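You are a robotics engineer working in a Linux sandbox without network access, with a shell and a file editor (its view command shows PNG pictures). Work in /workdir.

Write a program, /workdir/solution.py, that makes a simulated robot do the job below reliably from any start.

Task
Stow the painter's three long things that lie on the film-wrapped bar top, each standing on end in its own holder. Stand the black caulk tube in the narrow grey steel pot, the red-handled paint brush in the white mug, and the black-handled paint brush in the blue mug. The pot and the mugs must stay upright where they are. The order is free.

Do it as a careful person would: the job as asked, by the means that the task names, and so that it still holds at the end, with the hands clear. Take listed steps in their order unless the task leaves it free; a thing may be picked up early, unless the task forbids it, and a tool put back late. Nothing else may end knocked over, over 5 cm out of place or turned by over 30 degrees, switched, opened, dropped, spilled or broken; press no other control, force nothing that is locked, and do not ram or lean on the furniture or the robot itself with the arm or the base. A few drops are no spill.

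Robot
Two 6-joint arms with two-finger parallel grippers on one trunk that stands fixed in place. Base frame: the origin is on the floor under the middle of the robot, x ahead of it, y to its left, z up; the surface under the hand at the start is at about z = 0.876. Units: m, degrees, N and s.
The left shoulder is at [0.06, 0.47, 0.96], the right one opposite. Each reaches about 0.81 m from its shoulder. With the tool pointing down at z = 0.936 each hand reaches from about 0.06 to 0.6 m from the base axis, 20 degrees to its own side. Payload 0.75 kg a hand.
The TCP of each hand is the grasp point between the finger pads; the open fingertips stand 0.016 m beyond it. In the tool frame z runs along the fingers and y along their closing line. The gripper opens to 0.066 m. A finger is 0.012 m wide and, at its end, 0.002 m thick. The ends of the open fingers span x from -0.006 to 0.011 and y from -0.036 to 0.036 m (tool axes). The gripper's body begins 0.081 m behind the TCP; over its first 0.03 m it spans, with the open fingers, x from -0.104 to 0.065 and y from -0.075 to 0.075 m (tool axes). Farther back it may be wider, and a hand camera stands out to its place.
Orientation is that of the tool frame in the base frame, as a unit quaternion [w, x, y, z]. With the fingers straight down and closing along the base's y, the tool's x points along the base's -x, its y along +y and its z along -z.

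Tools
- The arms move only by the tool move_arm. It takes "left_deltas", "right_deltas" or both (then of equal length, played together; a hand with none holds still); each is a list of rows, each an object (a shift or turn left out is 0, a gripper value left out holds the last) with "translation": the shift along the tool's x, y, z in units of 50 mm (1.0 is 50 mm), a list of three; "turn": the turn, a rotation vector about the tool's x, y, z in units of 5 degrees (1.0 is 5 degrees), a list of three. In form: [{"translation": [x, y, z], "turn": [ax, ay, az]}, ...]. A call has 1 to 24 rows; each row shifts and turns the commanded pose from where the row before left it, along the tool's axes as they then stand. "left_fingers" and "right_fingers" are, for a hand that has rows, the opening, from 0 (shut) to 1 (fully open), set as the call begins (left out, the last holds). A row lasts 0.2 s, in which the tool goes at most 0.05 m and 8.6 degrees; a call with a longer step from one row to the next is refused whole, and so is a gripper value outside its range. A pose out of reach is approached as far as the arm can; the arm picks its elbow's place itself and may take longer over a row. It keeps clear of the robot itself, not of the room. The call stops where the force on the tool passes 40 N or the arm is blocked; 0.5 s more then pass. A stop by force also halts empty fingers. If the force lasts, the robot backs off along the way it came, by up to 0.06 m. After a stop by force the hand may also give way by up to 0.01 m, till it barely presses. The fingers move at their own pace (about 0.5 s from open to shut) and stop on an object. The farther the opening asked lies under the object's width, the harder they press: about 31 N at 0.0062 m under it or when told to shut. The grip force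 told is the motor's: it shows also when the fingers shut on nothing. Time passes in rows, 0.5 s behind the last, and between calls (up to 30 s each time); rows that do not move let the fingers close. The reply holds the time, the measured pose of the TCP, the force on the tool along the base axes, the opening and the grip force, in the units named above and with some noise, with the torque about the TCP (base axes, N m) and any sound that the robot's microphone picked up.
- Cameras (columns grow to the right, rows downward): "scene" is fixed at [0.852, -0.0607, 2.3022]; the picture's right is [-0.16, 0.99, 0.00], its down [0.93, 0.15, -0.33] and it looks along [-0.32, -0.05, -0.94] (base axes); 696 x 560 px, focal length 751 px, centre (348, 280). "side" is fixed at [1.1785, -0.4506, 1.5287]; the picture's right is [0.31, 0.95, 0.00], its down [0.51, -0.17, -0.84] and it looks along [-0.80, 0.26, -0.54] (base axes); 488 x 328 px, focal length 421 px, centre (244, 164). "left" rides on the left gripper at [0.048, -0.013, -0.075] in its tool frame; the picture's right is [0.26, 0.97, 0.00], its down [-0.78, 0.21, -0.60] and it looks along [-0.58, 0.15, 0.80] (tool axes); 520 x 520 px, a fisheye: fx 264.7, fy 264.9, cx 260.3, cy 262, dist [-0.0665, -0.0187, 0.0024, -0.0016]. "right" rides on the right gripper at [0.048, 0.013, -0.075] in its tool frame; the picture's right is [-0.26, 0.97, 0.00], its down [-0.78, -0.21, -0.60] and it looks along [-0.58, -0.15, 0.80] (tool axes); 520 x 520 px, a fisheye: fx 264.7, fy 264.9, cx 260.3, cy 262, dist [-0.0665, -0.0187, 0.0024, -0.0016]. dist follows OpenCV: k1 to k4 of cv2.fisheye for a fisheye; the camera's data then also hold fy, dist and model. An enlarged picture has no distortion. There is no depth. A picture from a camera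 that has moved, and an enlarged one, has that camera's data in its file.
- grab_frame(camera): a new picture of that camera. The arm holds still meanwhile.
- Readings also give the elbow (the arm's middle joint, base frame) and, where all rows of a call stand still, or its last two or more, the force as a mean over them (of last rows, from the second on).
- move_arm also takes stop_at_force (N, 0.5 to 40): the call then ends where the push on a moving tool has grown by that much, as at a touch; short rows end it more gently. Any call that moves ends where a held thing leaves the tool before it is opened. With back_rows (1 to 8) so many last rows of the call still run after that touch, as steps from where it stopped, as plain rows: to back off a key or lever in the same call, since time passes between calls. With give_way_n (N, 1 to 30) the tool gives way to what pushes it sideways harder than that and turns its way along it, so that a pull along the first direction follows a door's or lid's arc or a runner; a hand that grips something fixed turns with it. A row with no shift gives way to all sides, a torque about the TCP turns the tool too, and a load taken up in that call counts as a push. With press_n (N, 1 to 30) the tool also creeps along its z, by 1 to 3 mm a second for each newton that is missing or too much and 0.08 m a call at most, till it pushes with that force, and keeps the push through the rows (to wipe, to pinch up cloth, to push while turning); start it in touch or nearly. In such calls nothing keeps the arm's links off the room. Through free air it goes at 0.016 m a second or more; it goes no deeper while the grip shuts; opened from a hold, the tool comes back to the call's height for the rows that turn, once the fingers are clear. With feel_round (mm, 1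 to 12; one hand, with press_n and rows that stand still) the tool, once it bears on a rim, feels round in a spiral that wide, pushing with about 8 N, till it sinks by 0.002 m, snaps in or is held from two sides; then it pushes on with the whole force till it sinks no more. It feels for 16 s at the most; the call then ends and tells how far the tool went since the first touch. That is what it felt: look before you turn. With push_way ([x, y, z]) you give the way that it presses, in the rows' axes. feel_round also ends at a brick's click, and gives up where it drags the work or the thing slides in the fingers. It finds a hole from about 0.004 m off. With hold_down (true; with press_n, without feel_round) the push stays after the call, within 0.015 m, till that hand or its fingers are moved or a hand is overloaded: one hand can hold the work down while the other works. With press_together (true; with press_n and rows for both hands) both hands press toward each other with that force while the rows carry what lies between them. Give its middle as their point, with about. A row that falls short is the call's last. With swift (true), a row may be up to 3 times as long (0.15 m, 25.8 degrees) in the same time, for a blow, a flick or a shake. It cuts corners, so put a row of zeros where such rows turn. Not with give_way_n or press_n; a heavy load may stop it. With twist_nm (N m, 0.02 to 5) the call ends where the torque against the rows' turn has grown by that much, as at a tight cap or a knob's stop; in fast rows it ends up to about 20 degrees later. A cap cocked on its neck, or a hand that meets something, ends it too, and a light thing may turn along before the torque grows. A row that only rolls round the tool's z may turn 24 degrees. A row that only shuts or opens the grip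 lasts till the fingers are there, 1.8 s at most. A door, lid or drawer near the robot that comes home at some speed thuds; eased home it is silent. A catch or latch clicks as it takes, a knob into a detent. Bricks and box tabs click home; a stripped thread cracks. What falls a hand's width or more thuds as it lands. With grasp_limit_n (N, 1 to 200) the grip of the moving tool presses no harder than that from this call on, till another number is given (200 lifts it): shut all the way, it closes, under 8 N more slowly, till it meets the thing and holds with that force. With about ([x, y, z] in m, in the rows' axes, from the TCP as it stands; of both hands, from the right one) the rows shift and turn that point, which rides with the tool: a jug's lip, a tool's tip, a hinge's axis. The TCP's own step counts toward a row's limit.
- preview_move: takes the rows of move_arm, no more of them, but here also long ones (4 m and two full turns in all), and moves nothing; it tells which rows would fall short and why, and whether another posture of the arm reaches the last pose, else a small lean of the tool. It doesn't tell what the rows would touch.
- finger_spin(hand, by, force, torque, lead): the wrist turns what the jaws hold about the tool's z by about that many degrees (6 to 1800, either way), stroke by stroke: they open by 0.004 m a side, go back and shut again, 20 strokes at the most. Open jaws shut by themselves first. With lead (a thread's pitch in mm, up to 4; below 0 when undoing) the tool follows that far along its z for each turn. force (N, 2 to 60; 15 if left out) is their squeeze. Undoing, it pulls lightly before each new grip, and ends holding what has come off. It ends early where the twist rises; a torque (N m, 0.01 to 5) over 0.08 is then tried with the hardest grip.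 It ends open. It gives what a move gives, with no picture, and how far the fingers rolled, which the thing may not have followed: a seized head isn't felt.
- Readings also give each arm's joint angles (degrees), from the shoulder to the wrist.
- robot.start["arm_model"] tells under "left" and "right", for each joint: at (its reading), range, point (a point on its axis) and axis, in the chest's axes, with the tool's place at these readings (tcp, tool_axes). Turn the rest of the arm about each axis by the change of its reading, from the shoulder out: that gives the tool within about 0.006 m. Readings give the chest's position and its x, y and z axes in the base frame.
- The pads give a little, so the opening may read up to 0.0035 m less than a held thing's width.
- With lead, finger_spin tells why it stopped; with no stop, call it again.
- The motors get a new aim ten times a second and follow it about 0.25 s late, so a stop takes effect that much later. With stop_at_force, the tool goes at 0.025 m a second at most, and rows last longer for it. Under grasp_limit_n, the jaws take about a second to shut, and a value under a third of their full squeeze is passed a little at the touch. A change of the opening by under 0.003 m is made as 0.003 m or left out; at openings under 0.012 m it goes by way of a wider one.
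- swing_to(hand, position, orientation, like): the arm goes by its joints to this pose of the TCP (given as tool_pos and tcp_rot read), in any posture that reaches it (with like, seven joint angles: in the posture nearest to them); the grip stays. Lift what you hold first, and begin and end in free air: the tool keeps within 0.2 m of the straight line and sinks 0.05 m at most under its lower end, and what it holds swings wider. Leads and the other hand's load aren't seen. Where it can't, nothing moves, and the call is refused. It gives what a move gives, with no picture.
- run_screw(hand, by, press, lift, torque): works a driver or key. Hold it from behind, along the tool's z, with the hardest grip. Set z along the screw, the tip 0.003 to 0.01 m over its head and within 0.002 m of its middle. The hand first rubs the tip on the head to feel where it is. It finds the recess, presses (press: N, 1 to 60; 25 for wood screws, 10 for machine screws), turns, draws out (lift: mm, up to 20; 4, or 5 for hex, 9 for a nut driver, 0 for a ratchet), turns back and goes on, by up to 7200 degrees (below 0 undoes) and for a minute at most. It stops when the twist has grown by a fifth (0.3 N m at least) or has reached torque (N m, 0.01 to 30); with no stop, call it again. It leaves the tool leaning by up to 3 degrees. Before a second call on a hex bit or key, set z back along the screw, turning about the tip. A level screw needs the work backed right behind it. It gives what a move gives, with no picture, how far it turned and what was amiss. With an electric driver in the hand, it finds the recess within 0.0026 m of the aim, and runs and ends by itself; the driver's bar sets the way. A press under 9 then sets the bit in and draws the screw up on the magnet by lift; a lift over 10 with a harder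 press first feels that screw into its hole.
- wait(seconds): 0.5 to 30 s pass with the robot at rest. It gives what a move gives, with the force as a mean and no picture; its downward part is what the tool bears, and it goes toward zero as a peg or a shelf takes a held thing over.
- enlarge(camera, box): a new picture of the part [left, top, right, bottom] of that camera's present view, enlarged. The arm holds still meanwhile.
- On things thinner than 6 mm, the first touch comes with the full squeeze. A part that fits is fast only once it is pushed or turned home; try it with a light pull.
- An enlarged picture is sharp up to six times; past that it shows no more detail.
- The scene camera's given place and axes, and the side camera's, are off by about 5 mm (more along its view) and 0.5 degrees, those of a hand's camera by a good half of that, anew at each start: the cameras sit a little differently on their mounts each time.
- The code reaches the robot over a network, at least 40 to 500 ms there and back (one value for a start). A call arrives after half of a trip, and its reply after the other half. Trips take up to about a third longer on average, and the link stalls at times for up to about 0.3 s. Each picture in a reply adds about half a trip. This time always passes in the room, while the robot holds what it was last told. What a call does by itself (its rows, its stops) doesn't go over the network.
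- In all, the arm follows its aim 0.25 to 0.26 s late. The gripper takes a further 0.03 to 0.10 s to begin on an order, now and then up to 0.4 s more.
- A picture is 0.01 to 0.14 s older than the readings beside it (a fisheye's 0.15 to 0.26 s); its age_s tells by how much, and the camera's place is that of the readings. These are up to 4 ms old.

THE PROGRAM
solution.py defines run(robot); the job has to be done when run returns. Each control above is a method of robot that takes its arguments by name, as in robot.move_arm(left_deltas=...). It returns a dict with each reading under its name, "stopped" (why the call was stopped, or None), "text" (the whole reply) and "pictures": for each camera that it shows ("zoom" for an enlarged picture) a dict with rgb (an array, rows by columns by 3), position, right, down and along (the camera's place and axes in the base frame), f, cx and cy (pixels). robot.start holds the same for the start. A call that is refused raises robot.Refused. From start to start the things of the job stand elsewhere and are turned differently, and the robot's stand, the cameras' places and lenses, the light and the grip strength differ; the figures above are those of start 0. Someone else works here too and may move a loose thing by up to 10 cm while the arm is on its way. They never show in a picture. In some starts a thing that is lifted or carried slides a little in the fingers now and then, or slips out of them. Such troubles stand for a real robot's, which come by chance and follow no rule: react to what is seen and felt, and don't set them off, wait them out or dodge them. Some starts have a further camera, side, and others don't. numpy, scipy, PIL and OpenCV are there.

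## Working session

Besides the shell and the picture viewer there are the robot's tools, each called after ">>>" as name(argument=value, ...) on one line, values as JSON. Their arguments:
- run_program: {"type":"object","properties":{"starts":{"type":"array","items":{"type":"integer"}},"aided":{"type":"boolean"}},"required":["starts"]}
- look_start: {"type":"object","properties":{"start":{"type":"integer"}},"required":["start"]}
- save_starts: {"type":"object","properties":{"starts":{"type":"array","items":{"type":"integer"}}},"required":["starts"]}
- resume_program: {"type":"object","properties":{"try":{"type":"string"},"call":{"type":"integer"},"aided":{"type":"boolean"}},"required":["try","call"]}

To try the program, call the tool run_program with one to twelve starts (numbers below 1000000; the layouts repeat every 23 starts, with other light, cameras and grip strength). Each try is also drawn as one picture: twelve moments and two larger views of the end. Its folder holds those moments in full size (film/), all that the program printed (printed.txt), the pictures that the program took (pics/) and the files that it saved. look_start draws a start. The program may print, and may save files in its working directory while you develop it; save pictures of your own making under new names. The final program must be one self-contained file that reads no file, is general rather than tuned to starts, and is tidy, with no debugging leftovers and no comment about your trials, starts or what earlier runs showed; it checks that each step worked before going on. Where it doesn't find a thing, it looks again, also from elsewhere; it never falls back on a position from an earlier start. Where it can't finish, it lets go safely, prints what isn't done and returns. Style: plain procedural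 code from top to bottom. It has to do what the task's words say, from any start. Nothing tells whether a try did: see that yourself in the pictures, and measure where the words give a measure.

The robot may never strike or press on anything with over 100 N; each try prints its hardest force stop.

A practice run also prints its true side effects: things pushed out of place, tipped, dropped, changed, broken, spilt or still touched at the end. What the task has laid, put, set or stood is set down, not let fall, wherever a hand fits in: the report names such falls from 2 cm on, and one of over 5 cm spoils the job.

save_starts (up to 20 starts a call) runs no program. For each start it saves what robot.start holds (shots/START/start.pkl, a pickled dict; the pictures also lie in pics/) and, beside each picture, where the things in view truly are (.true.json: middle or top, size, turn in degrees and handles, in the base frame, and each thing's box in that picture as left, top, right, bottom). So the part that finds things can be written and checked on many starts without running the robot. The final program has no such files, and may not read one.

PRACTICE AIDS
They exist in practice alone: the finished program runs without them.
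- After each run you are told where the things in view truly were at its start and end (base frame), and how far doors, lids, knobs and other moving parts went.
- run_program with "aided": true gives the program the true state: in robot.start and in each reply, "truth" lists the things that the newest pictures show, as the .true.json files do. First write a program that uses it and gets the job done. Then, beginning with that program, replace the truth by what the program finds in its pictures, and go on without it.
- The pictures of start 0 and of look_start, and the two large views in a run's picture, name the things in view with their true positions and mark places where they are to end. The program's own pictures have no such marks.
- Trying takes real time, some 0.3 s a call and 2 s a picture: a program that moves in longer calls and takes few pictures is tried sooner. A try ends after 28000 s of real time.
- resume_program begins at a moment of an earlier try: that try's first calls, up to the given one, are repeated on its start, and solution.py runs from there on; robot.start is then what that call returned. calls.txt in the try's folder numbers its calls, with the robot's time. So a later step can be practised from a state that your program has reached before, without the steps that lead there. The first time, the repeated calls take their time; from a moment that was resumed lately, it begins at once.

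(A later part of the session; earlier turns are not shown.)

```bash
cd /workdir/work; sed -n 1,420p main.py
```

```text
"""Stand the caulk tube and the two paint brushes on end in their holders.

The scene camera finds things and holders. A thing is gripped across its middle with the hand's
camera on the side of its upper end, so that, once it is upright, that camera looks down along
it into the holder. Gripping and inserting are steered by that camera.

Poses are 4 x 4 matrices. A thing's own frame has its origin at the end it will stand on, z along
its length, y across its width and x through its thickness. Lengths are in metres.
"""
import itertools
from types import SimpleNamespace

import cv2
import numpy as np
from scipy.spatial.transform import Rotation

EX, EY, EZ = np.eye(3)
CIRCLE = np.array([[np.cos(a), np.sin(a), 0] for a in np.radians(np.arange(0, 360, 22.5))])
inv = np.linalg.inv

# ---------------------------------------------------------------- the job

TOP = 0.876
KINDS = ('blue', 'white', 'pot', 'tube', 'red', 'black')
HOME = {'tube': 'pot', 'black': 'blue', 'red': 'white'}
NAME = {'tube': 'caulk tube', 'black': 'black-handled brush', 'red': 'red-handled brush',
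        'pot': 'steel pot', 'blue': 'blue mug', 'white': 'white mug'}
LENGTH = {'tube': 0.280, 'black': 0.222, 'red': 0.222, 'pot': 0.100, 'blue': 0.095, 'white': 0.095, 'broom': 0.45}
RADIUS = {'tube': 0.0235, 'black': 0.019, 'red': 0.019, 'pot': 0.030, 'blue': 0.039, 'white': 0.039, 'broom': 0.014}
BORE = {'pot': 0.0273, 'blue': 0.0355, 'white': 0.0355}
FLOOR = {'pot': 0.004, 'blue': 0.007, 'white': 0.007}
# Where along a thing the fingers go (the tube's point of balance, a brush's ferrule), and how far beyond
# the TCP its axis then lies.
GRIP_AT = {'tube': 0.118, 'black': 0.149, 'red': 0.149}
GRIP_DEPTH = {'tube': 0.001, 'black': 0.012, 'red': 0.012}
# From this depth on the fingertips have too little hold on the tube to carry it.
SHALLOW = 0.013
# Where the fingers may go instead, just to move it out of a tight spot.
SPARE_AT = {'tube': (0.118, 0.07, 0.165), 'black': (0.149, 0.061, 0.19), 'red': (0.149, 0.061, 0.19)}
# The point on its axis by which a thing is placed: grip point, rim, or lower end of the broom's grip.
KEY = {**GRIP_AT, **{holder: LENGTH[holder] for holder in BORE}, 'broom': 0.1}
# The middle of the tube's yellow ring, and the end of its barrel.
RING, SHOULDER = 0.183, 0.215
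# Each body as cylinders along its z axis: from, to, radius, offset along x.
BRUSH = ((0, 0.125, 0.012, 0), (0.125, 0.222, 0.02, 0))
MUG = ((0, 0.095, 0.039, 0), (0.015, 0.085, 0.024, 0.052))
BODY = {'tube': ((0, SHOULDER, 0.024, 0), (SHOULDER, 0.28, 0.007, 0)), 'black': BRUSH, 'red': BRUSH,
        'pot': ((0, 0.1, 0.03, 0),), 'blue': MUG, 'white': MUG, 'broom': ((-0.01, 0.5, 0.025, 0),)}
# The corners of a brush's parts: half thickness, half width, place along it.
HANDLE = np.array([[0.004, 0.0065, 0], [0.0055, 0.0115, 0.061], [0.0055, 0.0083, 0.109], [0.006, 0.018, 0.135]])
FERRULE = np.array([[0.007, 0.0187, 0.138], [0.007, 0.0187, 0.164]])
BRISTLES = np.array([[0.006, 0.018, 0.168], [0.005, 0.019, 0.22]])

# ---------------------------------------------------------------- the robot

SIDE = {'left': -1, 'right': 1}
UPPER_ARM, FOREARM, WRIST, ELBOW_OFFSET = 0.3059, 0.300, 0.1997, np.radians(11.31)
# Joint ranges used; the wrist stays bent one way, clear of its singular straight posture.
LOW = np.radians([-100, -50, 22, -173, 14, -173])
HIGH = np.radians([100, 69, 165, 173, 125, 173])
# Balls (x, y, z, radius in the tool frame) that cover half of the open hand.
HALF_HAND = np.array([[0.002, 0.036, 0.008, 0.008], [0.004, 0.042, -0.02, 0.014], [0.008, 0.047, -0.052, 0.024],
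                      [0, 0.055, -0.093, 0.03], [0, 0.02, -0.093, 0.033], [0.053, 0.013, -0.083, 0.013]])
HAND = np.vstack([HALF_HAND, HALF_HAND * [1, -1, 1, 1],
                  [[-0.078, 0, -0.107, 0.034], [0, 0, -0.14, 0.035], [0, 0, -0.2, 0.042]]])
# Corners of a finger (y from its pad) and of the rail, which hide part of the hand camera's view.
FINGER = np.array([[-0.004, 0, 0.017], [0.008, 0, 0.017], [0.008, 0.004, 0.017], [-0.016, 0, -0.075],
                   [0.024, 0, -0.055], [0.032, 0.015, -0.05], [0.032, 0.025, -0.055], [-0.016, 0.03, -0.075]])
RAIL = np.array(list(itertools.product((-0.03, 0.01), (-0.08, 0.08), (-0.074, -0.085))))

# Tilts of the grip (degrees), height of the first look at a thing, height of its foot over the rim
# before it goes in, and how far the hand draws back after letting go.
TILTS, LOOK, HOVER, BACK_OFF = (-5, 5, 15, 25), 0.11, 0.04, 0.11
# On the way in: the foot's height over the rim at each look, and how closely it keeps to the middle till then.
STAGES = {'tube': ((0.03, 0.002), (0.012, 0.0012), (-0.015, 0.0012), (-0.05, 0.002)),
          'black': ((0.02, 0.004), (-0.03, 0.004)), 'red': ((0.02, 0.004), (-0.03, 0.004))}
# The upward force that is more than the joints' friction accounts for.
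TOUCH = 12
# The cost of a grip that cannot take a thing to its holder.
DETOUR = 50
# How often a thing is picked up at the most, how often it is offered to its holder each time, and all steps together.
PICKS, STANDS, STEPS = 9, 6, 60
STILL = {'translation': [0, 0, 0]}


class Setback(Exception):
    """A step did not work out."""


# ---------------------------------------------------------------- poses

def unit(v):
    return v / np.maximum(np.linalg.norm(v, axis=-1, keepdims=True), 1e-12)


def frame(axes=np.eye(3), origin=(0, 0, 0)):
    T = np.zeros(np.broadcast_shapes(np.shape(axes)[:-2], np.shape(origin)[:-1]) + (4, 4))
    T[..., :3, :3], T[..., :3, 3], T[..., 3, 3] = axes, origin, 1
    return T


def shift(vector):
    return frame(origin=vector)


def turn(vector, about=np.zeros(3)):
    R = Rotation.from_rotvec(vector).as_matrix()
    return frame(R, about - R @ about)


def place(T, points):
    return points @ T[:3, :3].T + T[:3, 3]


def spin(axis, angles):
    """Rotation matrices about one axis, for an array of angles."""
    K, angles = np.cross(np.eye(3), axis), np.asarray(angles)[..., None, None]
    return np.eye(3) + np.sin(angles) * K + (1 - np.cos(angles)) * (K @ K)


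def difference(a, b):
    """The shift and the rotation vector from pose a to pose b, in the axes of a."""
    step = inv(a) @ b
    return step[:3, 3], Rotation.from_matrix(step[:3, :3]).as_rotvec()


def turn_between(a, b):
    """The rotation vector that takes direction a to direction b."""
    axis = np.cross(a, b)
    return unit(axis) * np.arctan2(np.linalg.norm(axis), a @ b)


def key_point(kind, pose):
    return place(pose, KEY[kind] * EZ)


def level(kind, standing):
    """The height of the key point of a thing that stands or lies on the crumpled film."""
    return TOP + (0.003 + KEY[kind] if standing else 0.027 if kind == 'tube' else 0.016)


def posed(kind, point, axis, face=EZ):
    """The pose with the key point at point, z along axis and x toward face."""
    y = unit(np.cross(axis, face))
    return frame(np.stack([np.cross(y, axis), y, axis], -1), point - KEY[kind] * axis)


def upright(pose):
    return pose[2, 2] > 0.5


def facing(kind, pose, face):
    """The same thing with x toward face; one that lies is taken to lie level."""
    return posed(kind, key_point(kind, pose), unit(pose[:3, 2] * [1, 1, upright(pose)]), face)


def heading(angle):
    return np.array([np.cos(angle), np.sin(angle), 0])


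# ---------------------------------------------------------------- seeing

# The usual shares of red, green and blue in the gripper and in the bar top.
GRIPPER_TINT, WOOD_TINT = (1.06, 1.015, 0.925), (1.175, 1.015, 0.81)
# The colour step expected across an edge, as weights on (brightness, redness, blueness).
DARK, PALE, GREY, RED = (-1.6, -1.0, 1.8), (1.0, -1.0, 2.6), (0, -2.0, 4.5), (0, 2.2, 0)
BRIGHTER, DARKER, YELLOWER, LESS_YELLOW = (2.2, 0, 0), (-2.2, 0, 0), (0.6, 0, -1.2), (-0.6, 0, 1.2)
DULL, YELLOW, SHEEN, ANY = (-1.0, -1.5, 3.0), (1.5, 0, -1.2), (7, 0, 0), (0, 0, 0)
# Lowest and highest (brightness, redness, blueness) of a colour, and the stretches of each thing that have it.
COLOUR = {'dark': ((0, -1, -0.25), (0.85, 0.2, 0.3)), 'pale': ((0.75, -1, -0.19), (2, 0.15, 0.2)),
          'red': ((0, 0.3, -2), (2, 2, 0)), 'yellow': ((0.5, -1, -2), (2, 0.35, -0.36)),
          'brown': ((0.5, 0, -0.6), (1.7, 0.35, -0.2)), 'blue': ((0, -2, 0.17), (2, 0.1, 3)),
          'grey': ((0, -1, -0.19), (1.3, 0.15, 0.2)), 'lit': ((0.6, -1, -2), (2, 0.35, -0.05)),
          'steel': ((0.25, -1, -0.32), (2, 0.15, 0.2)), 'tan': ((0.15, 0.08, -0.6), (1.7, 0.35, -0.2)),
          'dim': ((0, -2, -2), (0.62, 2, 2)), 'plain': ((0, -1, -0.25), (2, 0.2, 0.3))}
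STRETCHES = {'tube': ((0.02, 0.17, 'plain'), (0.181, 0.185, 'yellow'), (0.19, 0.197, 'dark'), (0.203, 0.213, 'pale')),
             'black': ((0.02, 0.12, 'grey'), (0.14, 0.16, 'pale'), (0.175, 0.215, 'brown')),
             'red': ((0.02, 0.12, 'red'), (0.14, 0.16, 'pale'), (0.175, 0.215, 'brown')),
             'broom': ((0.01, 0.09, 'grey'), (0.11, 0.25, 'lit'))}
# What becomes of a brush's colours once it is upright and turned from the light.
SHADED = {'pale': 'steel', 'brown': 'tan'}
# The likeness from which on a thing counts as found, and the height from which the inside of a holder can be told.
SURE, CLOSE = 0.52, 0.45
# How far from a rough or a close guess edges are sought, round by round.
COARSE, FINE = (0.012, 0.008, 0.005, 0.003, 0.002), (0.003, 0.002, 0.001)


def project(view, points):
    d = points - view['position']
    x, y, z = d @ view['right'], d @ view['down'], d @ view['along']
    if 'dist' in view:
        r = np.maximum(np.hypot(x, y), 1e-9)
        angle = np.minimum(np.arctan2(r, z), 1.4)
        scale = angle * np.polyval(np.append(view['dist'][::-1], 1), angle ** 2) / r
    else:
        scale = 1 / np.maximum(z, 0.005)
    return np.stack([view['cx'] - 0.5 + view['f'] * x * scale,
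                     view['cy'] - 0.5 + view.get('fy', view['f']) * y * scale], -1)


def sample(image, pixels):
    pixels = pixels.astype(np.float32)
    return cv2.remap(image, pixels[..., 0], pixels[..., 1], cv2.INTER_LINEAR)


def prepare(picture, gains=1):
    """Add colour features (brightness relative to the wood) and a map of the usable pixels."""
    rgb = cv2.GaussianBlur(np.minimum(picture['rgb'] * gains, 255).astype(np.float32), (0, 0), 0.7)
    light = rgb.mean(-1)
    red = (rgb[..., 0] - rgb[..., 1]) / (light + 15)
    blue = (rgb[..., 2] - (rgb[..., 0] + rgb[..., 1]) / 2) / (light + 15)
    wood = (blue < -0.15) & (blue > -0.5)
    usual = np.median(light[wood]) if wood.mean() > 0.02 else 120
    clear = np.ones(light.shape, np.float32)
    if 'dist' in picture:
        v, u = np.indices(light.shape)
        clear[np.hypot(u - picture['cx'], v - picture['cy']) > 0.48 * len(light)] = 0
    features = np.dstack([np.minimum(light / usual, 1.8), red, blue]).astype(np.float32)
    return dict(picture, features=features, clear=clear)


def hiding(view, corners, margin=2):
    """The view without the part that a convex body with these corners covers."""
    clear, middle, t = view['clear'].copy(), corners.mean(0), np.linspace(0, 1, 7)[:, None]
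    pairs = np.array(list(itertools.combinations(corners, 2)))
    a, b = pairs[:, :1], pairs[:, 1:]
    fans = np.concatenate([middle + t * (a - middle), a + t * (b - a), b + t * (middle - b)], 1)
    covered = np.zeros(clear.shape, np.uint8)
    for fan in np.rint(np.clip(project(view, fans), -9000, 9000)).astype(np.int32):
        cv2.fillPoly(covered, [fan], 1)
    clear[cv2.dilate(covered, np.ones((2 * margin + 1,) * 2, np.uint8)) > 0] = 0
    return dict(view, clear=clear)


def hiding_thing(view, kind, pose):
    """The view without the part that this thing covers."""
    if kind in ('red', 'black'):
        parts = [(0, 0.125, 0.007, 0.012), (0.125, LENGTH[kind], 0.008, 0.019)]
    else:
        parts = [(0, SHOULDER if kind == 'tube' else LENGTH[kind], RADIUS[kind], RADIUS[kind])]
    for z0, z1, half_x, half_y in parts:
        corners = np.vstack([CIRCLE * [half_x, half_y, 0] + z * EZ for z in (z0, z1)])
        view = hiding(view, place(pose, corners))
    return view


def straight(a, b, outward, step, count):
    t = (np.arange(count)[:, None] + 0.5) / count
    return [(np.array(a) * (1 - t) + np.array(b) * t, unit(np.subtract(b, a)), outward, step)]


def flanks(eye, z0, z1, r0, r1, step, count):
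    """The two outlines of a cone about the z axis."""
    half = np.arccos(min((r0 + r1) / 2 / max(np.hypot(*eye[:2]), 1e-6), 1))
    sides = [heading(np.arctan2(eye[1], eye[0]) + a) for a in (-half, half)]
    return [straight(r0 * n + z0 * EZ, r1 * n + z1 * EZ, n, step, count)[0] for n in sides]


def arc(eye, z, r, near, outward, step, count):
    """The near or far part of a circle about the z axis; outward is (radial, axial)."""
    half = np.arccos(min(r / max(np.hypot(*eye[:2]), 1e-6), 1))
    spread = np.linspace(-0.85, 0.85, count)
    angles = np.arctan2(eye[1], eye[0]) + (spread * half if near else np.pi + spread * (np.pi - half))
    n = np.array([heading(a) for a in angles])
    return [(r * n + z * EZ, np.cross(EZ, n), outward[0] * n + outward[1] * EZ, step)]


def end_on(kind, eye):
    """Whether this is the tube, seen so steeply from its nozzle's end that only its pale shoulder stands out."""
    return kind == 'tube' and eye[2] - SHOULDER > 2 * np.hypot(*eye[:2])


def overhead(kind, eye):
    """Whether the eye is so nearly over a holder that its outer wall is hidden."""
    return np.hypot(*eye[:2]) < RADIUS[kind] + 0.012


def on_floor(kind, eye, points):
    """Which of these points on a holder's floor are seen through its mouth, by an eye near enough to tell."""
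    crossing = points + (eye - points) * (LENGTH[kind] - FLOOR[kind]) / (eye[2] - FLOOR[kind])
    return (np.hypot(*crossing[:, :2].T) < BORE[kind] - 0.003) & (eye[2] < CLOSE)


def front(eye):
    """The way out of that face of a brush, broad or narrow, which the eye sees more of."""
    return np.sign(eye[1]) * EY if abs(eye[1]) > 2.5 * abs(eye[0]) else np.sign(eye[0]) * EX


def brush_edges(kind, eye, standing):
    """Close by, a glossy black handle may look light. An upright brush is seen against a room of any colour."""
    def across(z, half, behind, outward, step, count):
        middle, aside = z * EZ + front(eye) * half * (-1 if behind else 1), np.cross(EZ, front(eye)) * half
        return straight(middle - 0.85 * aside, middle + 0.85 * aside, outward, step, count)

    handle = RED if kind == 'red' else DULL if standing or np.hypot(*eye[:2]) > 0.3 else GREY
    parts = across(0, (0.004, 0.006, 0), eye[2] < 0, -EZ, handle, 3)
    parts += across(0.135, (0.0075, 0.018, 0), False, EZ, RED if kind == 'red' else DARKER, 5)
    parts += across(0.166, (0.008, 0.0187, 0), False, EZ, GREY, 5)
    if standing:
        parts += across(LENGTH[kind], (0.005, 0.019, 0), eye[2] > LENGTH[kind], EZ, ANY, 7)
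    for side in (-1, 1):
        corner = np.array([np.sign(eye[0]) * (-1 if side * eye[1] > 0.015 else 1), side, 1])
        outward = corner * [1, 1, 0]
        for a, b, count in zip(HANDLE * corner, HANDLE[1:] * corner, (6, 5, 3)):
            parts += straight(a, b, outward, handle, count)
        parts += straight(*FERRULE * corner, outward, ANY if standing else PALE, 5)
        if standing:
            parts += straight(*BRISTLES * corner, outward, ANY, 7)
    return parts


def outline(kind, eye, standing):
    """A thing's edges seen from eye, in its own frame: points, tangents, outward ways, colour steps."""
    r, length = RADIUS[kind], LENGTH[kind]
    if kind in BORE:
        wall, bore, beside = PALE if kind == 'white' else GREY, BORE[kind], not overhead(kind, eye)
        parts = arc(eye, length, r, False, (1, 1), wall, 16 if beside or kind == 'pot' else 28)
        # From right above, a mug's rounded lip shows no inner edge.
        if beside or kind == 'pot':
            parts += arc(eye, length, bore, beside, (-1, 0), BRIGHTER, 16)
        if beside:
            parts += arc(eye, 0.002, r, True, (1, -1), wall, 8) + flanks(eye, 0.01, length, r, r, wall, 6)
        if kind == 'pot':
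            parts += arc(eye, length, bore, False, (-1, 0), BRIGHTER, 12)
        floor, step = (bore, SHEEN) if kind == 'pot' else (bore - 0.002, DARKER)
        points, tangents, outward, _ = arc(eye, FLOOR[kind], floor, False, (1, 0), step, 16)[0]
        seen = on_floor(kind, eye, points)
        parts += [(points[seen], tangents[seen], outward[seen], step)]
    elif end_on(kind, eye):
        parts = arc(eye, SHOULDER, r, False, (1, 1), PALE, 18) + arc(eye, 0.2008, r, True, (1, -1), PALE, 12)
    elif kind == 'tube':
        # White lettering may lie along a flank, so against the wood it is the lack of colour that marks it.
        parts = flanks(eye, 0.012, 0.176, r, r, DARK if standing else GREY, 14)
        parts += flanks(eye, 0.225, 0.277, 0.0068, 0.0032, PALE, 3)
        if not standing:
            parts += flanks(eye, 0.188, 0.2, r, r, DARK, 2) + flanks(eye, 0.202, 0.214, r, r, PALE, 3)
        parts += arc(eye, 0.001, r, eye[2] > 0, (1, -1), PALE, 9)
        for z, step in ((0.0098, BRIGHTER), (0.1797, LESS_YELLOW), (0.1862, YELLOWER), (0.2008, DARKER)):
            parts += arc(eye, z, r, True, (0, 1), step, 7)
    elif kind == 'broom':
        parts = flanks(eye, 0.005, 0.095, r, r, DULL, 10) + flanks(eye, 0.11, 0.25, 0.0115, 0.0115, YELLOW, 8)
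        parts += arc(eye, 0, r, eye[2] > 0, (1, -1), DULL, 5) + arc(eye, 0.1, r, True, (0, 1), DARKER, 5)
    else:
        parts = brush_edges(kind, eye, standing)
    return [np.vstack([np.broadcast_to(part[i], part[0].shape) for part in parts]) for i in range(4)]


def drawn(view, kind, pose, mapping):
    """The outline through a mapping to a plane: own points, mapped points, their normals, colour steps."""
    points, tangents, outward, steps = outline(kind, place(inv(pose), view['position']), upright(pose))
    at, ahead, aside = (mapping(place(pose, points + 1e-4 * d)) for d in (0, tangents, outward))
    normals = unit((ahead - at)[:, ::-1] * [1, -1])
    return points, at, normals * np.sign(((aside - at) * normals).sum(-1, keepdims=True)), steps


def trace(view, kind, pose, span):
    """For each usable outline point, the best edge in the picture within span across it."""
    points, at, normals, steps = drawn(view, kind, pose, lambda X: project(view, X))
    scale = view['f'] / np.linalg.norm(place(pose, points) - view['position'], axis=-1)
    pitch = np.maximum(span * scale, 2.0) / 10
    t = np.arange(-10, 11)
    line = at[:, None] + (pitch[:, None] * t)[..., None] * normals[:, None]
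    gap = (np.maximum(1.5, 2 * pitch)[:, None] * normals)[:, None]
    change = sample(view['features'], line - gap) - sample(view['features'], line + gap)
    contrast = np.where(steps.any(-1)[:, None], (change * steps[:, None]).sum(-1), np.abs(change) @ (1.5, 1.5, 2))
    usable = sample(view['clear'], line - gap) * sample(view['clear'], line + gap) > 0.99
    contrast = np.maximum(contrast, 0) * usable
    best = (np.tanh(contrast) * np.exp(-0.5 * (t / 9) ** 2)).argmax(1)
    peak = contrast * (np.abs(t - t[best, None]) <= np.maximum(3, 2 / pitch)[:, None])
    mass = np.maximum(peak - 0.6 * peak.max(1, keepdims=True), 0) + 1e-9
    offset = (mass * t).sum(1) / mass.sum(1) * pitch
    return {'points': points, 'found': at + offset[:, None] * normals, 'normals': normals, 'scale': scale,
            'offset': offset, 'usable': usable[:, 10], 'strength': np.minimum(peak.max(1), 1) * usable[:, 10]}


def has_colour(view, points, colour):
    """For rows of points: 1 where the picture has this colour, 0 where it has not, NaN where it is hidden."""
    pixels = project(view, points)
    values, (low, high) = sample(view['features'], pixels), COLOUR[colour]
    return np.where(sample(view['clear'], pixels) > 0.99, ((values > low) & (values < high)).all(-1), np.nan)


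def colour_share(view, points, colour):
    """The share of the visible points that have this colour, or None if none is visible."""
    hits = has_colour(view, points[None], colour) if len(points) else np.nan
    return np.nanmean(hits) if np.isfinite(hits).any() else None


def edge_match(view, kind, pose):
    """From 0 to 1: how well the picture's edges agree with this thing at this pose."""
    edge = trace(view, kind, pose, 0.002)
    hits = edge['strength'] * np.exp(-0.5 * (edge['offset'] / np.hypot(1.2, 0.0008 * edge['scale'])) ** 2)
    return hits.sum() / max(edge['usable'].sum(), 0.4 * len(hits))


def likeness(view, kind, pose):
    """From 0 to 1: how well the picture's edges and colours agree with this thing at this pose."""
    score, eye = edge_match(view, kind, pose), place(inv(pose), view['position'])
    if kind in BORE:
        score *= np.exp(-(np.hypot(*pose[:2, 2]) / 0.48) ** 2)
        if kind == 'pot':
            grey = colour_share(view, place(pose, 0.016 * CIRCLE + LENGTH[kind] * EZ), 'grey')
            return score * (1 if grey is None else 0.6 + 0.4 * min(grey / 0.7, 1))
        shell = np.array([r * heading(a) + z * EZ for r, z in ((0.039, 0.03), (0.039, 0.07), (0.055, 0.08))
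                          for a in np.radians(np.arange(0, 360, 6))])
        bluish = (colour_share(view, place(pose, shell), 'blue') or 0) > 0.015
        score *= 1 if bluish == (kind == 'blue') or overhead(kind, eye) and eye[2] < CLOSE else 0.6
        floor = np.vstack([0.015 * CIRCLE, 0.028 * CIRCLE]) + FLOOR[kind] * EZ
        dim = colour_share(view, place(pose, floor[on_floor(kind, eye, floor)]), 'dim')
        return score * (1 if dim is None else 0.6 + 0.4 * dim)
    if end_on(kind, eye):
        return score ** 2 * (colour_share(view, place(pose, 0.016 * CIRCLE + SHOULDER * EZ), 'pale') or 0)
    face = front(eye) * (0.007, 0.012, 0) if kind in ('red', 'black') else RADIUS[kind] * unit(eye * [1, 1, 0])
    for z0, z1, colour in STRETCHES[kind]:
        points = np.array([face + z * EZ + aside * np.cross(EZ, unit(face))
                           for z in np.linspace(z0, z1, 8) for aside in (-0.004, 0, 0.004)])
        colour = SHADED.get(colour, colour) if kind != 'tube' and upright(pose) else colour
        # At a grazing angle a glossy surface shows the room instead of its own colour.
        share = colour_share(view, place(pose, points[unit(eye - points) @ unit(face) > 0.35]), colour)
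        score *= 0.85 if share is None else 0.5 + 0.5 * min(share / 0.7, 1)
```

```bash
cd /workdir/work; sed -n 420,900p main.py
```

```text
        score *= 0.85 if share is None else 0.5 + 0.5 * min(share / 0.7, 1)
    if kind == 'black':
        score *= 1 - (colour_share(view, place(pose, np.outer(np.linspace(0.02, 0.12, 10), EZ)), 'red') or 0)
    return score


def fit(views, kind, guess, freedom, spans, judge=likeness):
    """Pull a pose onto the pictures' edges. freedom: how far it may shift and turn along its own axes."""
    def moved(x):
        x = x * freedom
        return guess @ shift(x[:3]) @ turn(x[3:], KEY[kind] * EZ)

    def misfit(x):
        pose = moved(x)
        at = np.vstack([project(view, place(pose, edge['points'])) for view, edge in zip(views, edges)])
        return ((at - found) * normals).sum(-1) / np.hypot(1.0, span * scale / 4)

    x = np.zeros(6)
    for span in spans:
        edges = [trace(view, kind, moved(x), span) for view in views]
        found, normals, scale, strength = (np.concatenate([edge[key] for edge in edges])
                                           for key in ('found', 'normals', 'scale', 'strength'))
        for _ in range(3):
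            r = misfit(x)
            J = np.stack([(misfit(x + 1e-3 * e) - r) / 1e-3 for e in np.eye(6)], -1)
            weight = strength ** 2 / (1 + r * r)
            x = x - np.linalg.solve(J.T * weight @ J + np.eye(6), J.T @ (weight * r) + x)
    return np.mean([judge(view, kind, moved(x)) for view in views]), moved(x)


def slide(view, kind, centre, half, poses, count, cell=0.004):
    """Slide the poses over a level window about centre. Returns the best places as (score, pose)."""
    n, pad, eye = np.ceil(np.array(half) / cell).astype(int), int(0.2 / cell), view['position']
    gx, gy = np.meshgrid(*[np.arange(-k - pad, k + pad + 1) * cell for k in n], indexing='ij')
    pixels = project(view, centre + np.stack([gx, gy, 0 * gx], -1))
    blur = 0.35 * cell * view['f'] / np.linalg.norm(centre - eye)
    plan = sample(cv2.GaussianBlur(view['features'], (0, 0), blur), pixels)
    plan[sample(view['clear'], pixels) < 0.99] = np.nan

    def onto_plan(X):
        return (eye + (X - eye) * (centre[2] - eye[2]) / np.minimum(X[:, 2:] - eye[2], -0.01) - centre)[:, :2] / cell

    def window(at):
        i, j = np.clip(np.rint(at).astype(int) + pad, 0, 2 * pad)
        return plan[i:i + 2 * n[0] + 1, j:j + 2 * n[1] + 1]

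    scores = []
    for pose in poses:
        _, at, normals, steps = drawn(view, kind, pose, onto_plan)
        contrast = np.array([(window(a - 0.9 * d) - window(a + 0.9 * d)) @ step
                             for a, d, step in zip(at, normals, steps.astype(np.float32))])
        seen = np.maximum(np.isfinite(contrast).sum(0), 0.6 * len(at))
        scores.append(np.nansum(np.clip(contrast, -0.5, 1), 0) / seen)
    scores, found = np.array(scores), []
    for _ in range(count):
        k, i, j = np.unravel_index(scores.argmax(), scores.shape)
        found.append((scores[k, i, j], shift([(i - n[0]) * cell, (j - n[1]) * cell, 0]) @ poses[k]))
        scores[:, max(i - 3, 0):i + 4, max(j - 3, 0):j + 4] = -1
    return found


def best_fit(views, kind, guesses, freedom, spans=COARSE, judge=likeness):
    fits = [fit(views, kind, guess, np.array(freedom), spans, judge) for guess in guesses]
    return max(fits, key=lambda result: result[0])


def find_lying(view, kind, centre, half, angles, leeway):
    """A lying thing within a window; a brush may lie flat or on its edge. leeway: how well its height is known."""
    fits = []
    for roll, count in ((0, 8),) if kind == 'tube' else ((0, 8), (np.pi / 2, 4)):
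        poses = [posed(kind, centre, heading(a)) @ turn(roll * EZ) for a in angles]
        guesses = [pose for _, pose in slide(view, kind, centre, half, poses, count)]
        shifts = (0.02, leeway, 0.02) if roll else (leeway, 0.02, 0.02)
        fits.append(best_fit([view], kind, guesses, (*shifts, 0.09, 0.09, 8 * leeway)))
    return max(fits, key=lambda result: result[0])


def find_upright(view, kind, centres, half, leeway):
    """An upright thing whose key point lies within a window about one of the centres."""
    found = [hit for centre in centres
             for hit in slide(view, kind, centre, (half, half), [posed(kind, centre, EZ, EX)], 2, 0.003)]
    guesses = [pose for _, pose in sorted(found, key=lambda hit: -hit[0])[:5]]
    freedom = (0.02, 0.02, leeway, 5 * leeway, 5 * leeway, 0)
    score, pose = best_fit([view], kind, guesses, freedom)
    rim = key_point(kind, pose)
    tilted = [turn(tilt * heading(a), rim) @ posed(kind, rim, EZ, EX)
              for tilt in np.arange(0.06, 18 * leeway, 0.06) for a in np.arange(0, 6.2, 0.06 / tilt)]
    fits = [fit([view], kind, guess, np.array(freedom), COARSE[1:]) for guess in [pose] + tilted]
    # A hidden edge counts like a chance one here, so that a tilt gains nothing by hiding a faint edge.
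    return max(fits, key=lambda result: (result[0] - 0.2) * trace(view, kind, result[1], 0.002)['usable'].mean())


def with_handle(view, kind, pose):
    """A mug's pose, spun so that x points at its handle. A handle not seen is taken to be behind the mug."""
    view = hiding_thing(view, kind, pose)
    bow = np.array([[0.052 + 0.015 * np.cos(a), 0, 0.05 + 0.027 * np.sin(a)] for a in np.linspace(-2, 2, 15)])
    spun = [pose @ turn(a * EZ) for a in np.radians(np.arange(0, 360, 6))]
    shares = np.array([colour_share(view, place(p, bow), 'blue' if kind == 'blue' else 'pale') or 0 for p in spun])
    shares = sum(np.roll(shares, k) for k in (-1, 0, 1)) / 3
    behind = [p[:3, 0] @ unit(p[:3, 3] - view['position']) for p in spun]
    return spun[np.argmax(shares if shares.max() > 0.35 else behind)]


def find_ring(view, poses):
    """Of these poses of the tube next to the camera, the one whose ring covers the yellow best: score and pose."""
    bow = RADIUS['tube'] * np.array([heading(a) for a in np.linspace(-0.8, 0.8, 13)])
    yellow = [np.nansum(has_colour(view, carried(poses, bow + (RING + z) * EZ), 'yellow'), -1) / len(bow)
              for z in (-0.0024, 0.0024, -0.0041, 0.0041, -0.007, 0.007)]
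    scores = (yellow[0] + yellow[1] - sum(yellow[2:]) / 2) / 2
    return scores.max(), poses[scores.argmax()]


def find_foot(view, pose):
    """Swing the tube about its ring till its foot lies on a thin bright line: score and pose."""
    swings = np.radians([(a, b, 0) for a in np.arange(-3, 3.1, 0.25) for b in np.arange(-18, 18, 0.08)])
    poses = pose @ shift(RING * EZ) @ frame(Rotation.from_rotvec(swings).as_matrix()) @ shift(-RING * EZ)
    bow = arc(place(inv(pose), view['position']), 0, RADIUS['tube'], True, (0, 0), None, 25)[0][0]
    line, inside, outside = (sample(view['features'], project(view, carried(poses, bow + z * EZ)))
                             for z in (0.005, 0.017, -0.007))
    ridge = (line - np.maximum(inside, outside))[..., 0].clip(0, 0.25).mean(-1) / 0.25
    return ridge.max(), poses[ridge.argmax()]


def find_standing(view, kind, pose, face):
    """A thing that leans on the rim of its holder, which stands at pose. face: where its x pointed when let go."""
    holder, guesses = HOME[kind], []
    reach, leans = (0.003, [2]) if kind == 'tube' else (BORE[holder] - 0.008, np.arange(6, 56, 7))
    for a, lean in itertools.product(np.radians(np.arange(0, 360, 20)), np.radians(leans)):
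        axis = np.cos(lean) * EZ + np.sin(lean) * heading(a)
        inside = min((LENGTH[holder] - FLOOR[holder]) / np.cos(lean), 2 * reach / np.sin(lean))
        key = LENGTH[holder] * EZ + reach * heading(a) + (KEY[kind] - inside) * axis
        guesses += [pose @ posed(kind, key, axis, toward) for toward in (face, heading(a))]
    mouth = place(pose, BORE[holder] * CIRCLE + LENGTH[holder] * EZ)
    clear = hiding_thing(view, holder, pose)['clear'] + view['clear'] - hiding(view, mouth, 0)['clear']
    return best_fit([dict(view, clear=clear)], kind, guesses, (0.005, 0.005, 0.004, 0.05, 0.05, 0.3))


def find_broom(view):
    """The broom whose handle leans in over the far edge of the bar."""
    guesses = []
    for y in (-0.4, 0, 0.4):
        centre = np.array([0.68, y, TOP + 0.1])
        poses = [posed('broom', centre, unit(heading(a) - 1.15 * EZ)) for a in np.radians(np.arange(-90, 91, 5))]
        guesses += [pose for _, pose in slide(view, 'broom', centre, (0.2, 0.2), poses, 2)]
    return best_fit([view], 'broom', guesses, (0.015, 0.015, 0.015, 0.1, 0.1, 0))


# ---------------------------------------------------------------- the arms

def shoulder(hand):
    return np.array([0.06, -0.47 * SIDE[hand], 0.96])


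def forward(hand, q):
    """The tool's poses and the elbow's places for an array of joint angles."""
    base = spin(EZ, SIDE[hand] * q[..., 0])
    elbow = shoulder(hand) + UPPER_ARM * (base @ spin(EY, q[..., 1] + ELBOW_OFFSET))[..., 2]
    fore = base @ spin(EY, q[..., 1] + q[..., 2])
    R = fore @ spin(EZ, SIDE[hand] * q[..., 3]) @ spin(EY, q[..., 4]) @ spin(EZ, SIDE[hand] * q[..., 5])
    return frame(R, elbow + FOREARM * fore[..., 2] + WRIST * R[..., 2]), elbow


def inverse(hand, T):
    """The joint angles for an array of tool poses. A pose out of reach gives a straight elbow."""
    w = T[..., :3, 3] - WRIST * T[..., :3, 2] - shoulder(hand)
    d = np.clip(np.linalg.norm(w, axis=-1), 0.05, UPPER_ARM + FOREARM - 1e-6)
    swing, pitch = np.arctan2(w[..., 1], w[..., 0]), np.arctan2(np.hypot(w[..., 0], w[..., 1]), w[..., 2])
    upper = pitch - np.arccos((UPPER_ARM ** 2 + d * d - FOREARM ** 2) / (2 * UPPER_ARM * d)) - ELBOW_OFFSET
    fore = pitch + np.arccos((FOREARM ** 2 + d * d - UPPER_ARM ** 2) / (2 * FOREARM * d))
    M = np.swapaxes(spin(EZ, swing) @ spin(EY, fore), -1, -2) @ T[..., :3, :3]
    return np.stack([SIDE[hand] * swing, upper, fore - upper, SIDE[hand] * np.arctan2(M[..., 1, 2], M[..., 0, 2]),
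                     np.arccos(np.clip(M[..., 2, 2], -1, 1)), SIDE[hand] * np.arctan2(M[..., 2, 1], -M[..., 2, 0])], -1)


def slack(q):
    """How far each joint is from its limits. The wrist bends less with the gripper's motor on the inside."""
    room = np.minimum(q - LOW, HIGH - q)
    room[..., 4] = np.minimum(room[..., 4], HIGH[4] - 0.45 * np.maximum(-np.cos(q[..., 5]), 0) - q[..., 4])
    return room


def tool_pose(job, hand):
    w, x, y, z = job.now[hand + '_tcp_rot']
    return frame(Rotation.from_quat([x, y, z, w]).as_matrix(), job.now[hand + '_tool_pos'])


def held_pose(job, hand):
    return tool_pose(job, hand) @ inv(job.grip)


def wrist_point(job, hand):
    return place(tool_pose(job, hand), -WRIST * EZ)


def joint_angles(job, hand):
    return np.radians(np.delete(job.now[hand + '_joint angles'], 2))


def links(job, hand):
    """The arm as it stands, as cylinders: start, end, radius."""
    tool, elbow = forward(hand, joint_angles(job, hand))
    ends = [[0, 0, -WRIST], [0, 0, 0.02], [-0.115, 0, -0.1], [0.07, 0, -0.1], [0, -0.08, -0.085], [0, 0.08, -0.085]]
    wrist, tip, motor, camera, *rail = place(tool, np.array(ends))
    return [(shoulder(hand), elbow, 0.05), (elbow, wrist, 0.045), (wrist, tip, 0.045), (motor, camera, 0.04),
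            (*rail, 0.035)]


# ---------------------------------------------------------------- planning

def obstacles(job, hand, but=()):
    """What the hand has to keep clear of, as cylinders: start, end, radius."""
    found = [(place(pose, x * EX + z0 * EZ), place(pose, x * EX + z1 * EZ), radius)
             for kind, pose in job.poses.items() if kind not in but for z0, z1, radius, x in BODY[kind]]
    for kind in job.missing & {'black', 'red'} & set(job.poses):
        if at_home(job, kind, job.poses[kind]):
            # Not having been seen, it may lean any way in its mug.
            rim = key_point(HOME[kind], job.poses[HOME[kind]])
            found.append((rim + 0.04 * EZ, rim + 0.13 * EZ, 0.08))
    for other in SIDE:
        found.append((shoulder(other) - 0.15 * EZ, shoulder(other) + 0.03 * EZ, 0.075))
        if other != hand:
            found += [(a, b, radius + 0.02) for a, b, radius in links(job, other)]
    return found


def load_balls(kind, grip):
    """Balls in the tool frame that cover a held thing."""
    return np.array([[*place(inv(grip), z * EZ), radius] for z0, z1, radius, _ in BODY[kind]
                     for z in np.linspace(z0 + radius / 2, z1 - radius / 2, int((z1 - z0) / 0.03) + 1)])


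def carried(tools, balls):
    return balls[:, :3] @ np.swapaxes(tools[..., :3, :3], -1, -2) + tools[..., None, :3, 3]


def clearance(centres, radii, cylinders):
    """The least gap between the balls and the cylinders."""
    least = np.full(centres.shape[:-1], 1.0)
    for a, b, radius in cylinders:
        d, length = centres - a, np.linalg.norm(b - a)
        along = d @ (b - a) / length
        out = np.sqrt(np.maximum(np.einsum('...i,...i', d, d) - along ** 2, 0)) - radius
        beyond = np.abs(along - length / 2) - length / 2
        gap = np.hypot(np.maximum(out, 0), np.maximum(beyond, 0)) + np.minimum(np.maximum(out, beyond), 0)
        least = np.minimum(least, gap)
    return (least - radii).min(-1)


def straying(job, centres, radii):
    """How far the balls reach into unknown room: past the outermost things on the bar, or behind the arms."""
    ys = [key_point(kind, pose)[1] for kind, pose in job.poses.items()] or [0]
    past = np.maximum(min(ys) - 0.04 - centres[..., 1], centres[..., 1] - max(ys) - 0.07) + radii
    return np.maximum(np.minimum(past, centres[..., 0] + radii - 0.45), radii - centres[..., 0]).clip(0).max(-1)


def hazard(job, hand, q, cylinders, load=None):
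    """For an array of postures: a cost for strain and closeness, the least gap and the least joint slack."""
    tools, elbow = forward(hand, q)
    balls = HAND if load is None else np.vstack([HAND, load])
    wrist = tools[..., :3, 3] - WRIST * tools[..., :3, 2]
    centres = np.concatenate([carried(tools, balls), np.stack([elbow, (elbow + wrist) / 2], -2)], -2)
    radii = np.append(balls[:, 3], (0.045, 0.04))
    gap = clearance(centres[..., :-2, :], radii[:-2], cylinders)
    gap = np.minimum(gap, clearance(centres[..., -1:, :], radii[-1:], cylinders))
    gap = np.minimum(gap, (centres[..., 2] - radii).min(-1) - TOP + 0.02 * (load is None))
    room = slack(q)
    strain = np.exp(-np.maximum(room / np.radians([5, 4, 6, 6, 7, 6]), -3)).sum(-1)
    strain += 0.4 * np.exp((np.radians(45) - q[..., 2]) / np.radians(14))
    cost = strain + 3 * np.exp(-np.maximum(gap, -0.04) / 0.013) + (straying(job, centres, radii) / 0.02) ** 2
    return cost, gap, room.min(-1)


def sequence_cost(job, hand, tools, cylinders):
    """The cost of sequences of tool poses (second last array axes) that straight moves will join."""
    q = inverse(hand, tools)
    cost, gap, room = hazard(job, hand, q, cylinders)
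    jump = np.abs(np.diff(q, axis=-2)).max((-1, -2))
    return np.where((room.min(-1) > 0) & (gap.min(-1) > 0) & (jump < 1), cost.mean(-1) + jump ** 2, np.inf)


def grip_for(kind, tilt):
    """The tool's pose in the thing's frame, with the fingers tilted toward its foot."""
    return frame(np.stack([EZ, EY, -EX], -1), GRIP_AT[kind] * EZ) @ turn(-tilt * EY) @ shift(-GRIP_DEPTH[kind] * EZ)


def raised(hand, tool, height):
    """The tool's pose that much higher, leaning away from the shoulder where the reach calls for it."""
    tool = shift(height * EZ) @ tool
    axis = unit(np.cross(tool[:3, 3] - shoulder(hand), EZ))
    leaning = np.array([turn(axis * lean, tool[:3, 3]) @ tool for lean in np.radians(np.arange(0, 36, 3))])
    return leaning[np.argmax(np.minimum(inverse(hand, leaning)[:, 2], np.radians(36)))]


def approach(hand, pose, grip, distance):
    """The tool's pose drawn back from the grip by this distance."""
    tool = pose @ grip @ shift(-distance * EZ)
    return tool if upright(pose) else raised(hand, tool, 0)


def pick_cost(job, hand, kind, pose, grip):
    tools = np.array([approach(hand, pose, grip, LOOK), approach(hand, pose, grip, LOOK / 2), pose @ grip])
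    leaned = np.linalg.norm(difference(approach(hand, pose, grip, 0), pose @ grip)[1])
    return sequence_cost(job, hand, tools, obstacles(job, hand, [kind])) + 8 * leaned


def seat_for(kind, azimuth, lean):
    """The thing's pose in its holder's frame: the hand comes from azimuth, and the thing leans toward it."""
    face = heading(azimuth)
    axis = np.cos(lean) * EZ + np.sin(lean) * face
    return posed(kind, FLOOR[HOME[kind]] * EZ - 0.044 * np.tan(lean) * face + KEY[kind] * axis, axis, face)


def peek(hand, kind):
    """The tool's step aside that lets its camera see the holder past a thick thing."""
    return shift(np.array([0, 0.095 * SIDE[hand], -0.028]) * (kind == 'tube'))


def best_seat(job, hand, kind, grip):
    """The cheapest way to stand a thing, gripped like this, in its holder.

    Returns the cost, the seat and the tool's pose from which to sight the holder.
    A brush is set down leaning, if possible away from the hand, so that it comes to rest on that side.
    """
    holder, base = HOME[kind], shift(job.poses[HOME[kind]][:3, 3])
    leans, swings = ((0,), range(-30, 31, 10)) if kind == 'tube' else ((-11, 11), (0,))
    azimuth, lean, swing = np.radians(list(itertools.product(range(0, 360, 4), leans, swings))).T
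    seats = np.array([seat_for(kind, *way) for way in zip(azimuth, lean)])
    seated, hover = base @ seats @ grip, shift((LENGTH[holder] + HOVER) * EZ)
    sighting = hover @ base @ frame(spin(EZ, swing)) @ seats @ grip @ peek(hand, kind)
    tools = np.stack([sighting, hover @ seated, shift(0.06 * EZ) @ seated, seated, seated @ shift(-BACK_OFF * EZ)], 1)
    cost = sequence_cost(job, hand, tools, obstacles(job, hand, [kind, holder]))
    cost += 0.3 * (seated[:, 2, 2] > -0.05) + 2.5 * (lean > 0) + 0.9 * np.abs(swing)
    # Till the holder has been sighted, the hand may be well off where it is meant to be.
    cost += (straying(job, carried(sighting, HAND), HAND[:, 3] + 0.02) / 0.025) ** 2
    # With the elbow nearly straight the arm moves in jerks, which the tube's close fit does not allow.
    cost += (kind == 'tube') * 2 * np.exp((45 - np.degrees(inverse(hand, tools[:, :2])[..., 2].min(-1))) / 7)
    return cost.min(), seats[cost.argmin()], sighting[cost.argmin()]


def best_grip(job, kind, pose):
    """The cheapest way to take a thing at pose to its holder, or else to take it at all. Ways tried before cost more.

    Returns the cost, the hand, the grip and the side of the thing that the hand comes from.
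    """
    def option(hand, grip, extra):
        costs = [pick_cost(job, hand, kind, facing(kind, pose, face), grip) for face in faces]
        repeats = sum(hand == used and np.allclose(grip, tried) for used, tried in job.tried[kind])
        return min(costs) + extra + 0.5 * repeats, hand, grip, faces[np.argmin(costs)]

    options, faces = [], CIRCLE if upright(pose) else [EZ]
    for hand, tilt in itertools.product(SIDE, TILTS):
        cost, _, grip, face = option(hand, grip_for(kind, np.radians(tilt)), ((tilt - 15) / 20) ** 2)
        if np.isfinite(cost):
            cost += min(best_seat(job, hand, kind, grip)[0], DETOUR)
        options.append((cost, hand, grip, face))
    if not upright(pose) and min(cost for cost, *_ in options) > DETOUR:
        for hand, tilt, at, way in itertools.product(SIDE, np.radians(TILTS), SPARE_AT[kind], (0, np.pi)):
            grip = shift(at * EZ) @ turn(way * EX) @ shift(-GRIP_AT[kind] * EZ) @ grip_for(kind, tilt)
            options.append(option(hand, grip, DETOUR + 20 * abs(at - GRIP_AT[kind])))
    return min(options, key=lambda option: option[0])


def free_spots(job, hand, kind):
    """Lying poses for a thing that are clear of the others and within the part of the bar known to be there."""
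    known = cv2.convexHull(np.array(job.ground, np.float32))
    cylinders, balls = obstacles(job, hand, [kind]), load_balls(kind, np.eye(4))
    spots = np.array([posed(kind, np.array([x, y, level(kind, False)]), heading(a)) for x in np.arange(0.33, 0.7, 0.04)
                      for y in np.arange(-0.48, 0.5, 0.04) for a in np.radians(np.arange(0, 360, 30))])
    spots = spots[clearance(carried(spots, balls), balls[:, 3], cylinders) > 0.015]
    return [spot for spot in spots if all(cv2.pointPolygonTest(known, end[:2].tolist(), True) > 0.01
                                          for end in place(spot, np.outer([0, 0.21], EZ)))]


def route(job, hand, goal):
    """Tool poses along a smooth curve of the joints that keeps clear of everything."""
    start, end = joint_angles(job, hand), inverse(hand, goal)
    cylinders, rng = obstacles(job, hand, [job.held]), np.random.default_rng(0)
    load = load_balls(job.held, job.grip) if job.held else None
    _, gaps, rooms = hazard(job, hand, np.array([start, end]), cylinders, load)
    least_gap, least_room = min(0.02, gaps.min() - 0.002), min(0, rooms[0])

    def curves(bends, count):
        t = (1 - np.cos(np.linspace(0, np.pi, count)[:, None])) / 2
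        detour = sum(4 * t ** (k + 1) * (1 - t) ** (3 - k) * bends[:, None, k] for k in range(3))
        return start + t * (end - start) + detour

    def costs(bends):
        q = curves(bends, 30)
        tips = forward(hand, q)[0][..., :3, 3]
        cost, gap, _ = hazard(job, hand, q, cylinders, load)
        cost = cost.mean(-1) + 0.3 * cost[:, 6:-6].max(-1) + 300 * (least_gap - gap.min(-1)).clip(0)
        cost += 1.2 * (np.diff(q, axis=1) ** 2).sum((1, 2)) + 2 * np.linalg.norm(np.diff(tips, axis=1), axis=-1).sum(-1)
        if load is not None:
            cost += (((tips[:, [0, -1], 0].min() - 0.02 - tips[..., 0]).clip(0) / 0.05) ** 2).mean(-1)
        return cost

    for width in (0.5, 1, 1.5):
        elite, spread = np.zeros((1, 3, 6)), width * np.tile([0.6, 0.6, 0.8, 1.0, 0.8, 1.0], (3, 1))
        for _ in range(10):
            bends = np.vstack([elite, elite.mean(0) + spread * rng.standard_normal((160, 3, 6))])
            elite = bends[np.argsort(costs(bends))[:16]]
            spread = 0.4 * spread + 0.6 * elite.std(0)
        q = curves(elite[:1], 300)[0]
        _, gap, room = hazard(job, hand, q, cylinders, load)
        if gap.min() > least_gap - 0.003 and room.min() > least_room - 0.03:
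            return forward(hand, q)[0]
    raise Setback('no clear way for the %s arm' % hand)


# ---------------------------------------------------------------- moving

def follow(job, hand, poses, pace):
    """Move along poses that begin where the tool stands. Tells whether it went the whole way."""
    steps = [difference(a, b) for a, b in zip(poses, poses[1:])]
    effort = np.cumsum([0] + [max(np.linalg.norm(d) / 0.025, np.linalg.norm(w) / 0.1) for d, w in steps]) / pace
    marks = np.searchsorted(effort, np.linspace(0, effort[-1], int(effort[-1]) + 2))
    steps = [difference(poses[a], poses[b]) for a, b in zip(marks, marks[1:])]
    rows = [{'translation': (d / 0.05).tolist(), 'turn': (np.degrees(w) / 5).tolist()} for d, w in steps] + [STILL]
    for first in range(0, len(rows), 24):
        job.now = job.robot.move_arm(**{hand + '_deltas': rows[first:first + 24]})
        if job.held and job.now[hand + '_width'] < 0.006:
            kind, job.held = job.held, None
            job.poses[kind] = held_pose(job, hand)
            job.missing.add(kind)
            raise Setback('the %s slipped out of the fingers' % NAME[kind])
        if job.now['stopped']:
            return False
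    return True


def bumped(job, hand):
    """Whether the last move ended against something. With the elbow nearly straight, friction alone can stop it."""
    return bool(job.now['stopped']) and joint_angles(job, hand)[2] > np.radians(55)


def move(job, hand, goal, pace):
    """Move straight to goal."""
    start = tool_pose(job, hand)
    d, w = difference(start, goal)
    return follow(job, hand, [start @ shift(t * d) @ turn(t * w) for t in np.linspace(0, 1, 80)], pace)


def settle(job, hand, goal, tolerance, pace=0.5):
    """Move straight to goal, and go on adding what the soft, sticking joints fall short by. Returns the rest."""
    added = np.zeros(3)
    for count in range(8):
        tool = tool_pose(job, hand)
        miss = (goal - tool)[:3, 3]
        added += miss * (count > 0)
        close = np.linalg.norm(miss * [1, 1, 0.5]) < tolerance
        if close and np.linalg.norm(difference(tool, goal)[1]) < 8 * tolerance or np.linalg.norm(added) > 0.045:
            break
        move(job, hand, goal, pace)
        if bumped(job, hand):
            break
    return np.linalg.norm((goal - tool_pose(job, hand))[:3, 3])


def lift(job, hand):
    """Raise a held thing that is close to the bar, a little away from its neighbours. Tells whether it had to."""
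    tool, load = tool_pose(job, hand), load_balls(job.held, job.grip)
    low = (carried(tool, load)[:, 2] - load[:, 3]).min() < TOP + 0.03
    if low:
        lifts = np.array([raised(hand, shift(aside * heading(a)) @ tool, 0.06)
                          for aside in (0, 0.015) for a in np.radians(np.arange(0, 360, 45))])
        costs = hazard(job, hand, inverse(hand, lifts), obstacles(job, hand, [job.held]), load)[0]
        settle(job, hand, lifts[costs.argmin()], 0.006, pace=0.4)
    return low


def travel(job, hand, goal):
    """Go to goal by a clear way, and more slowly each time that friction stops the arm."""
    for pace in (1, 0.6, 0.4, 0.3):
        if job.held:
            lift(job, hand)
        if follow(job, hand, route(job, hand, goal), pace):
            break
        if bumped(job, hand):
            raise Setback('the %s hand met something' % hand)
    if np.linalg.norm(difference(tool_pose(job, hand), goal)[0]) > 0.06 or settle(job, hand, goal, 0.006) > 0.025:
        raise Setback('the %s hand did not get where it should' % hand)
```

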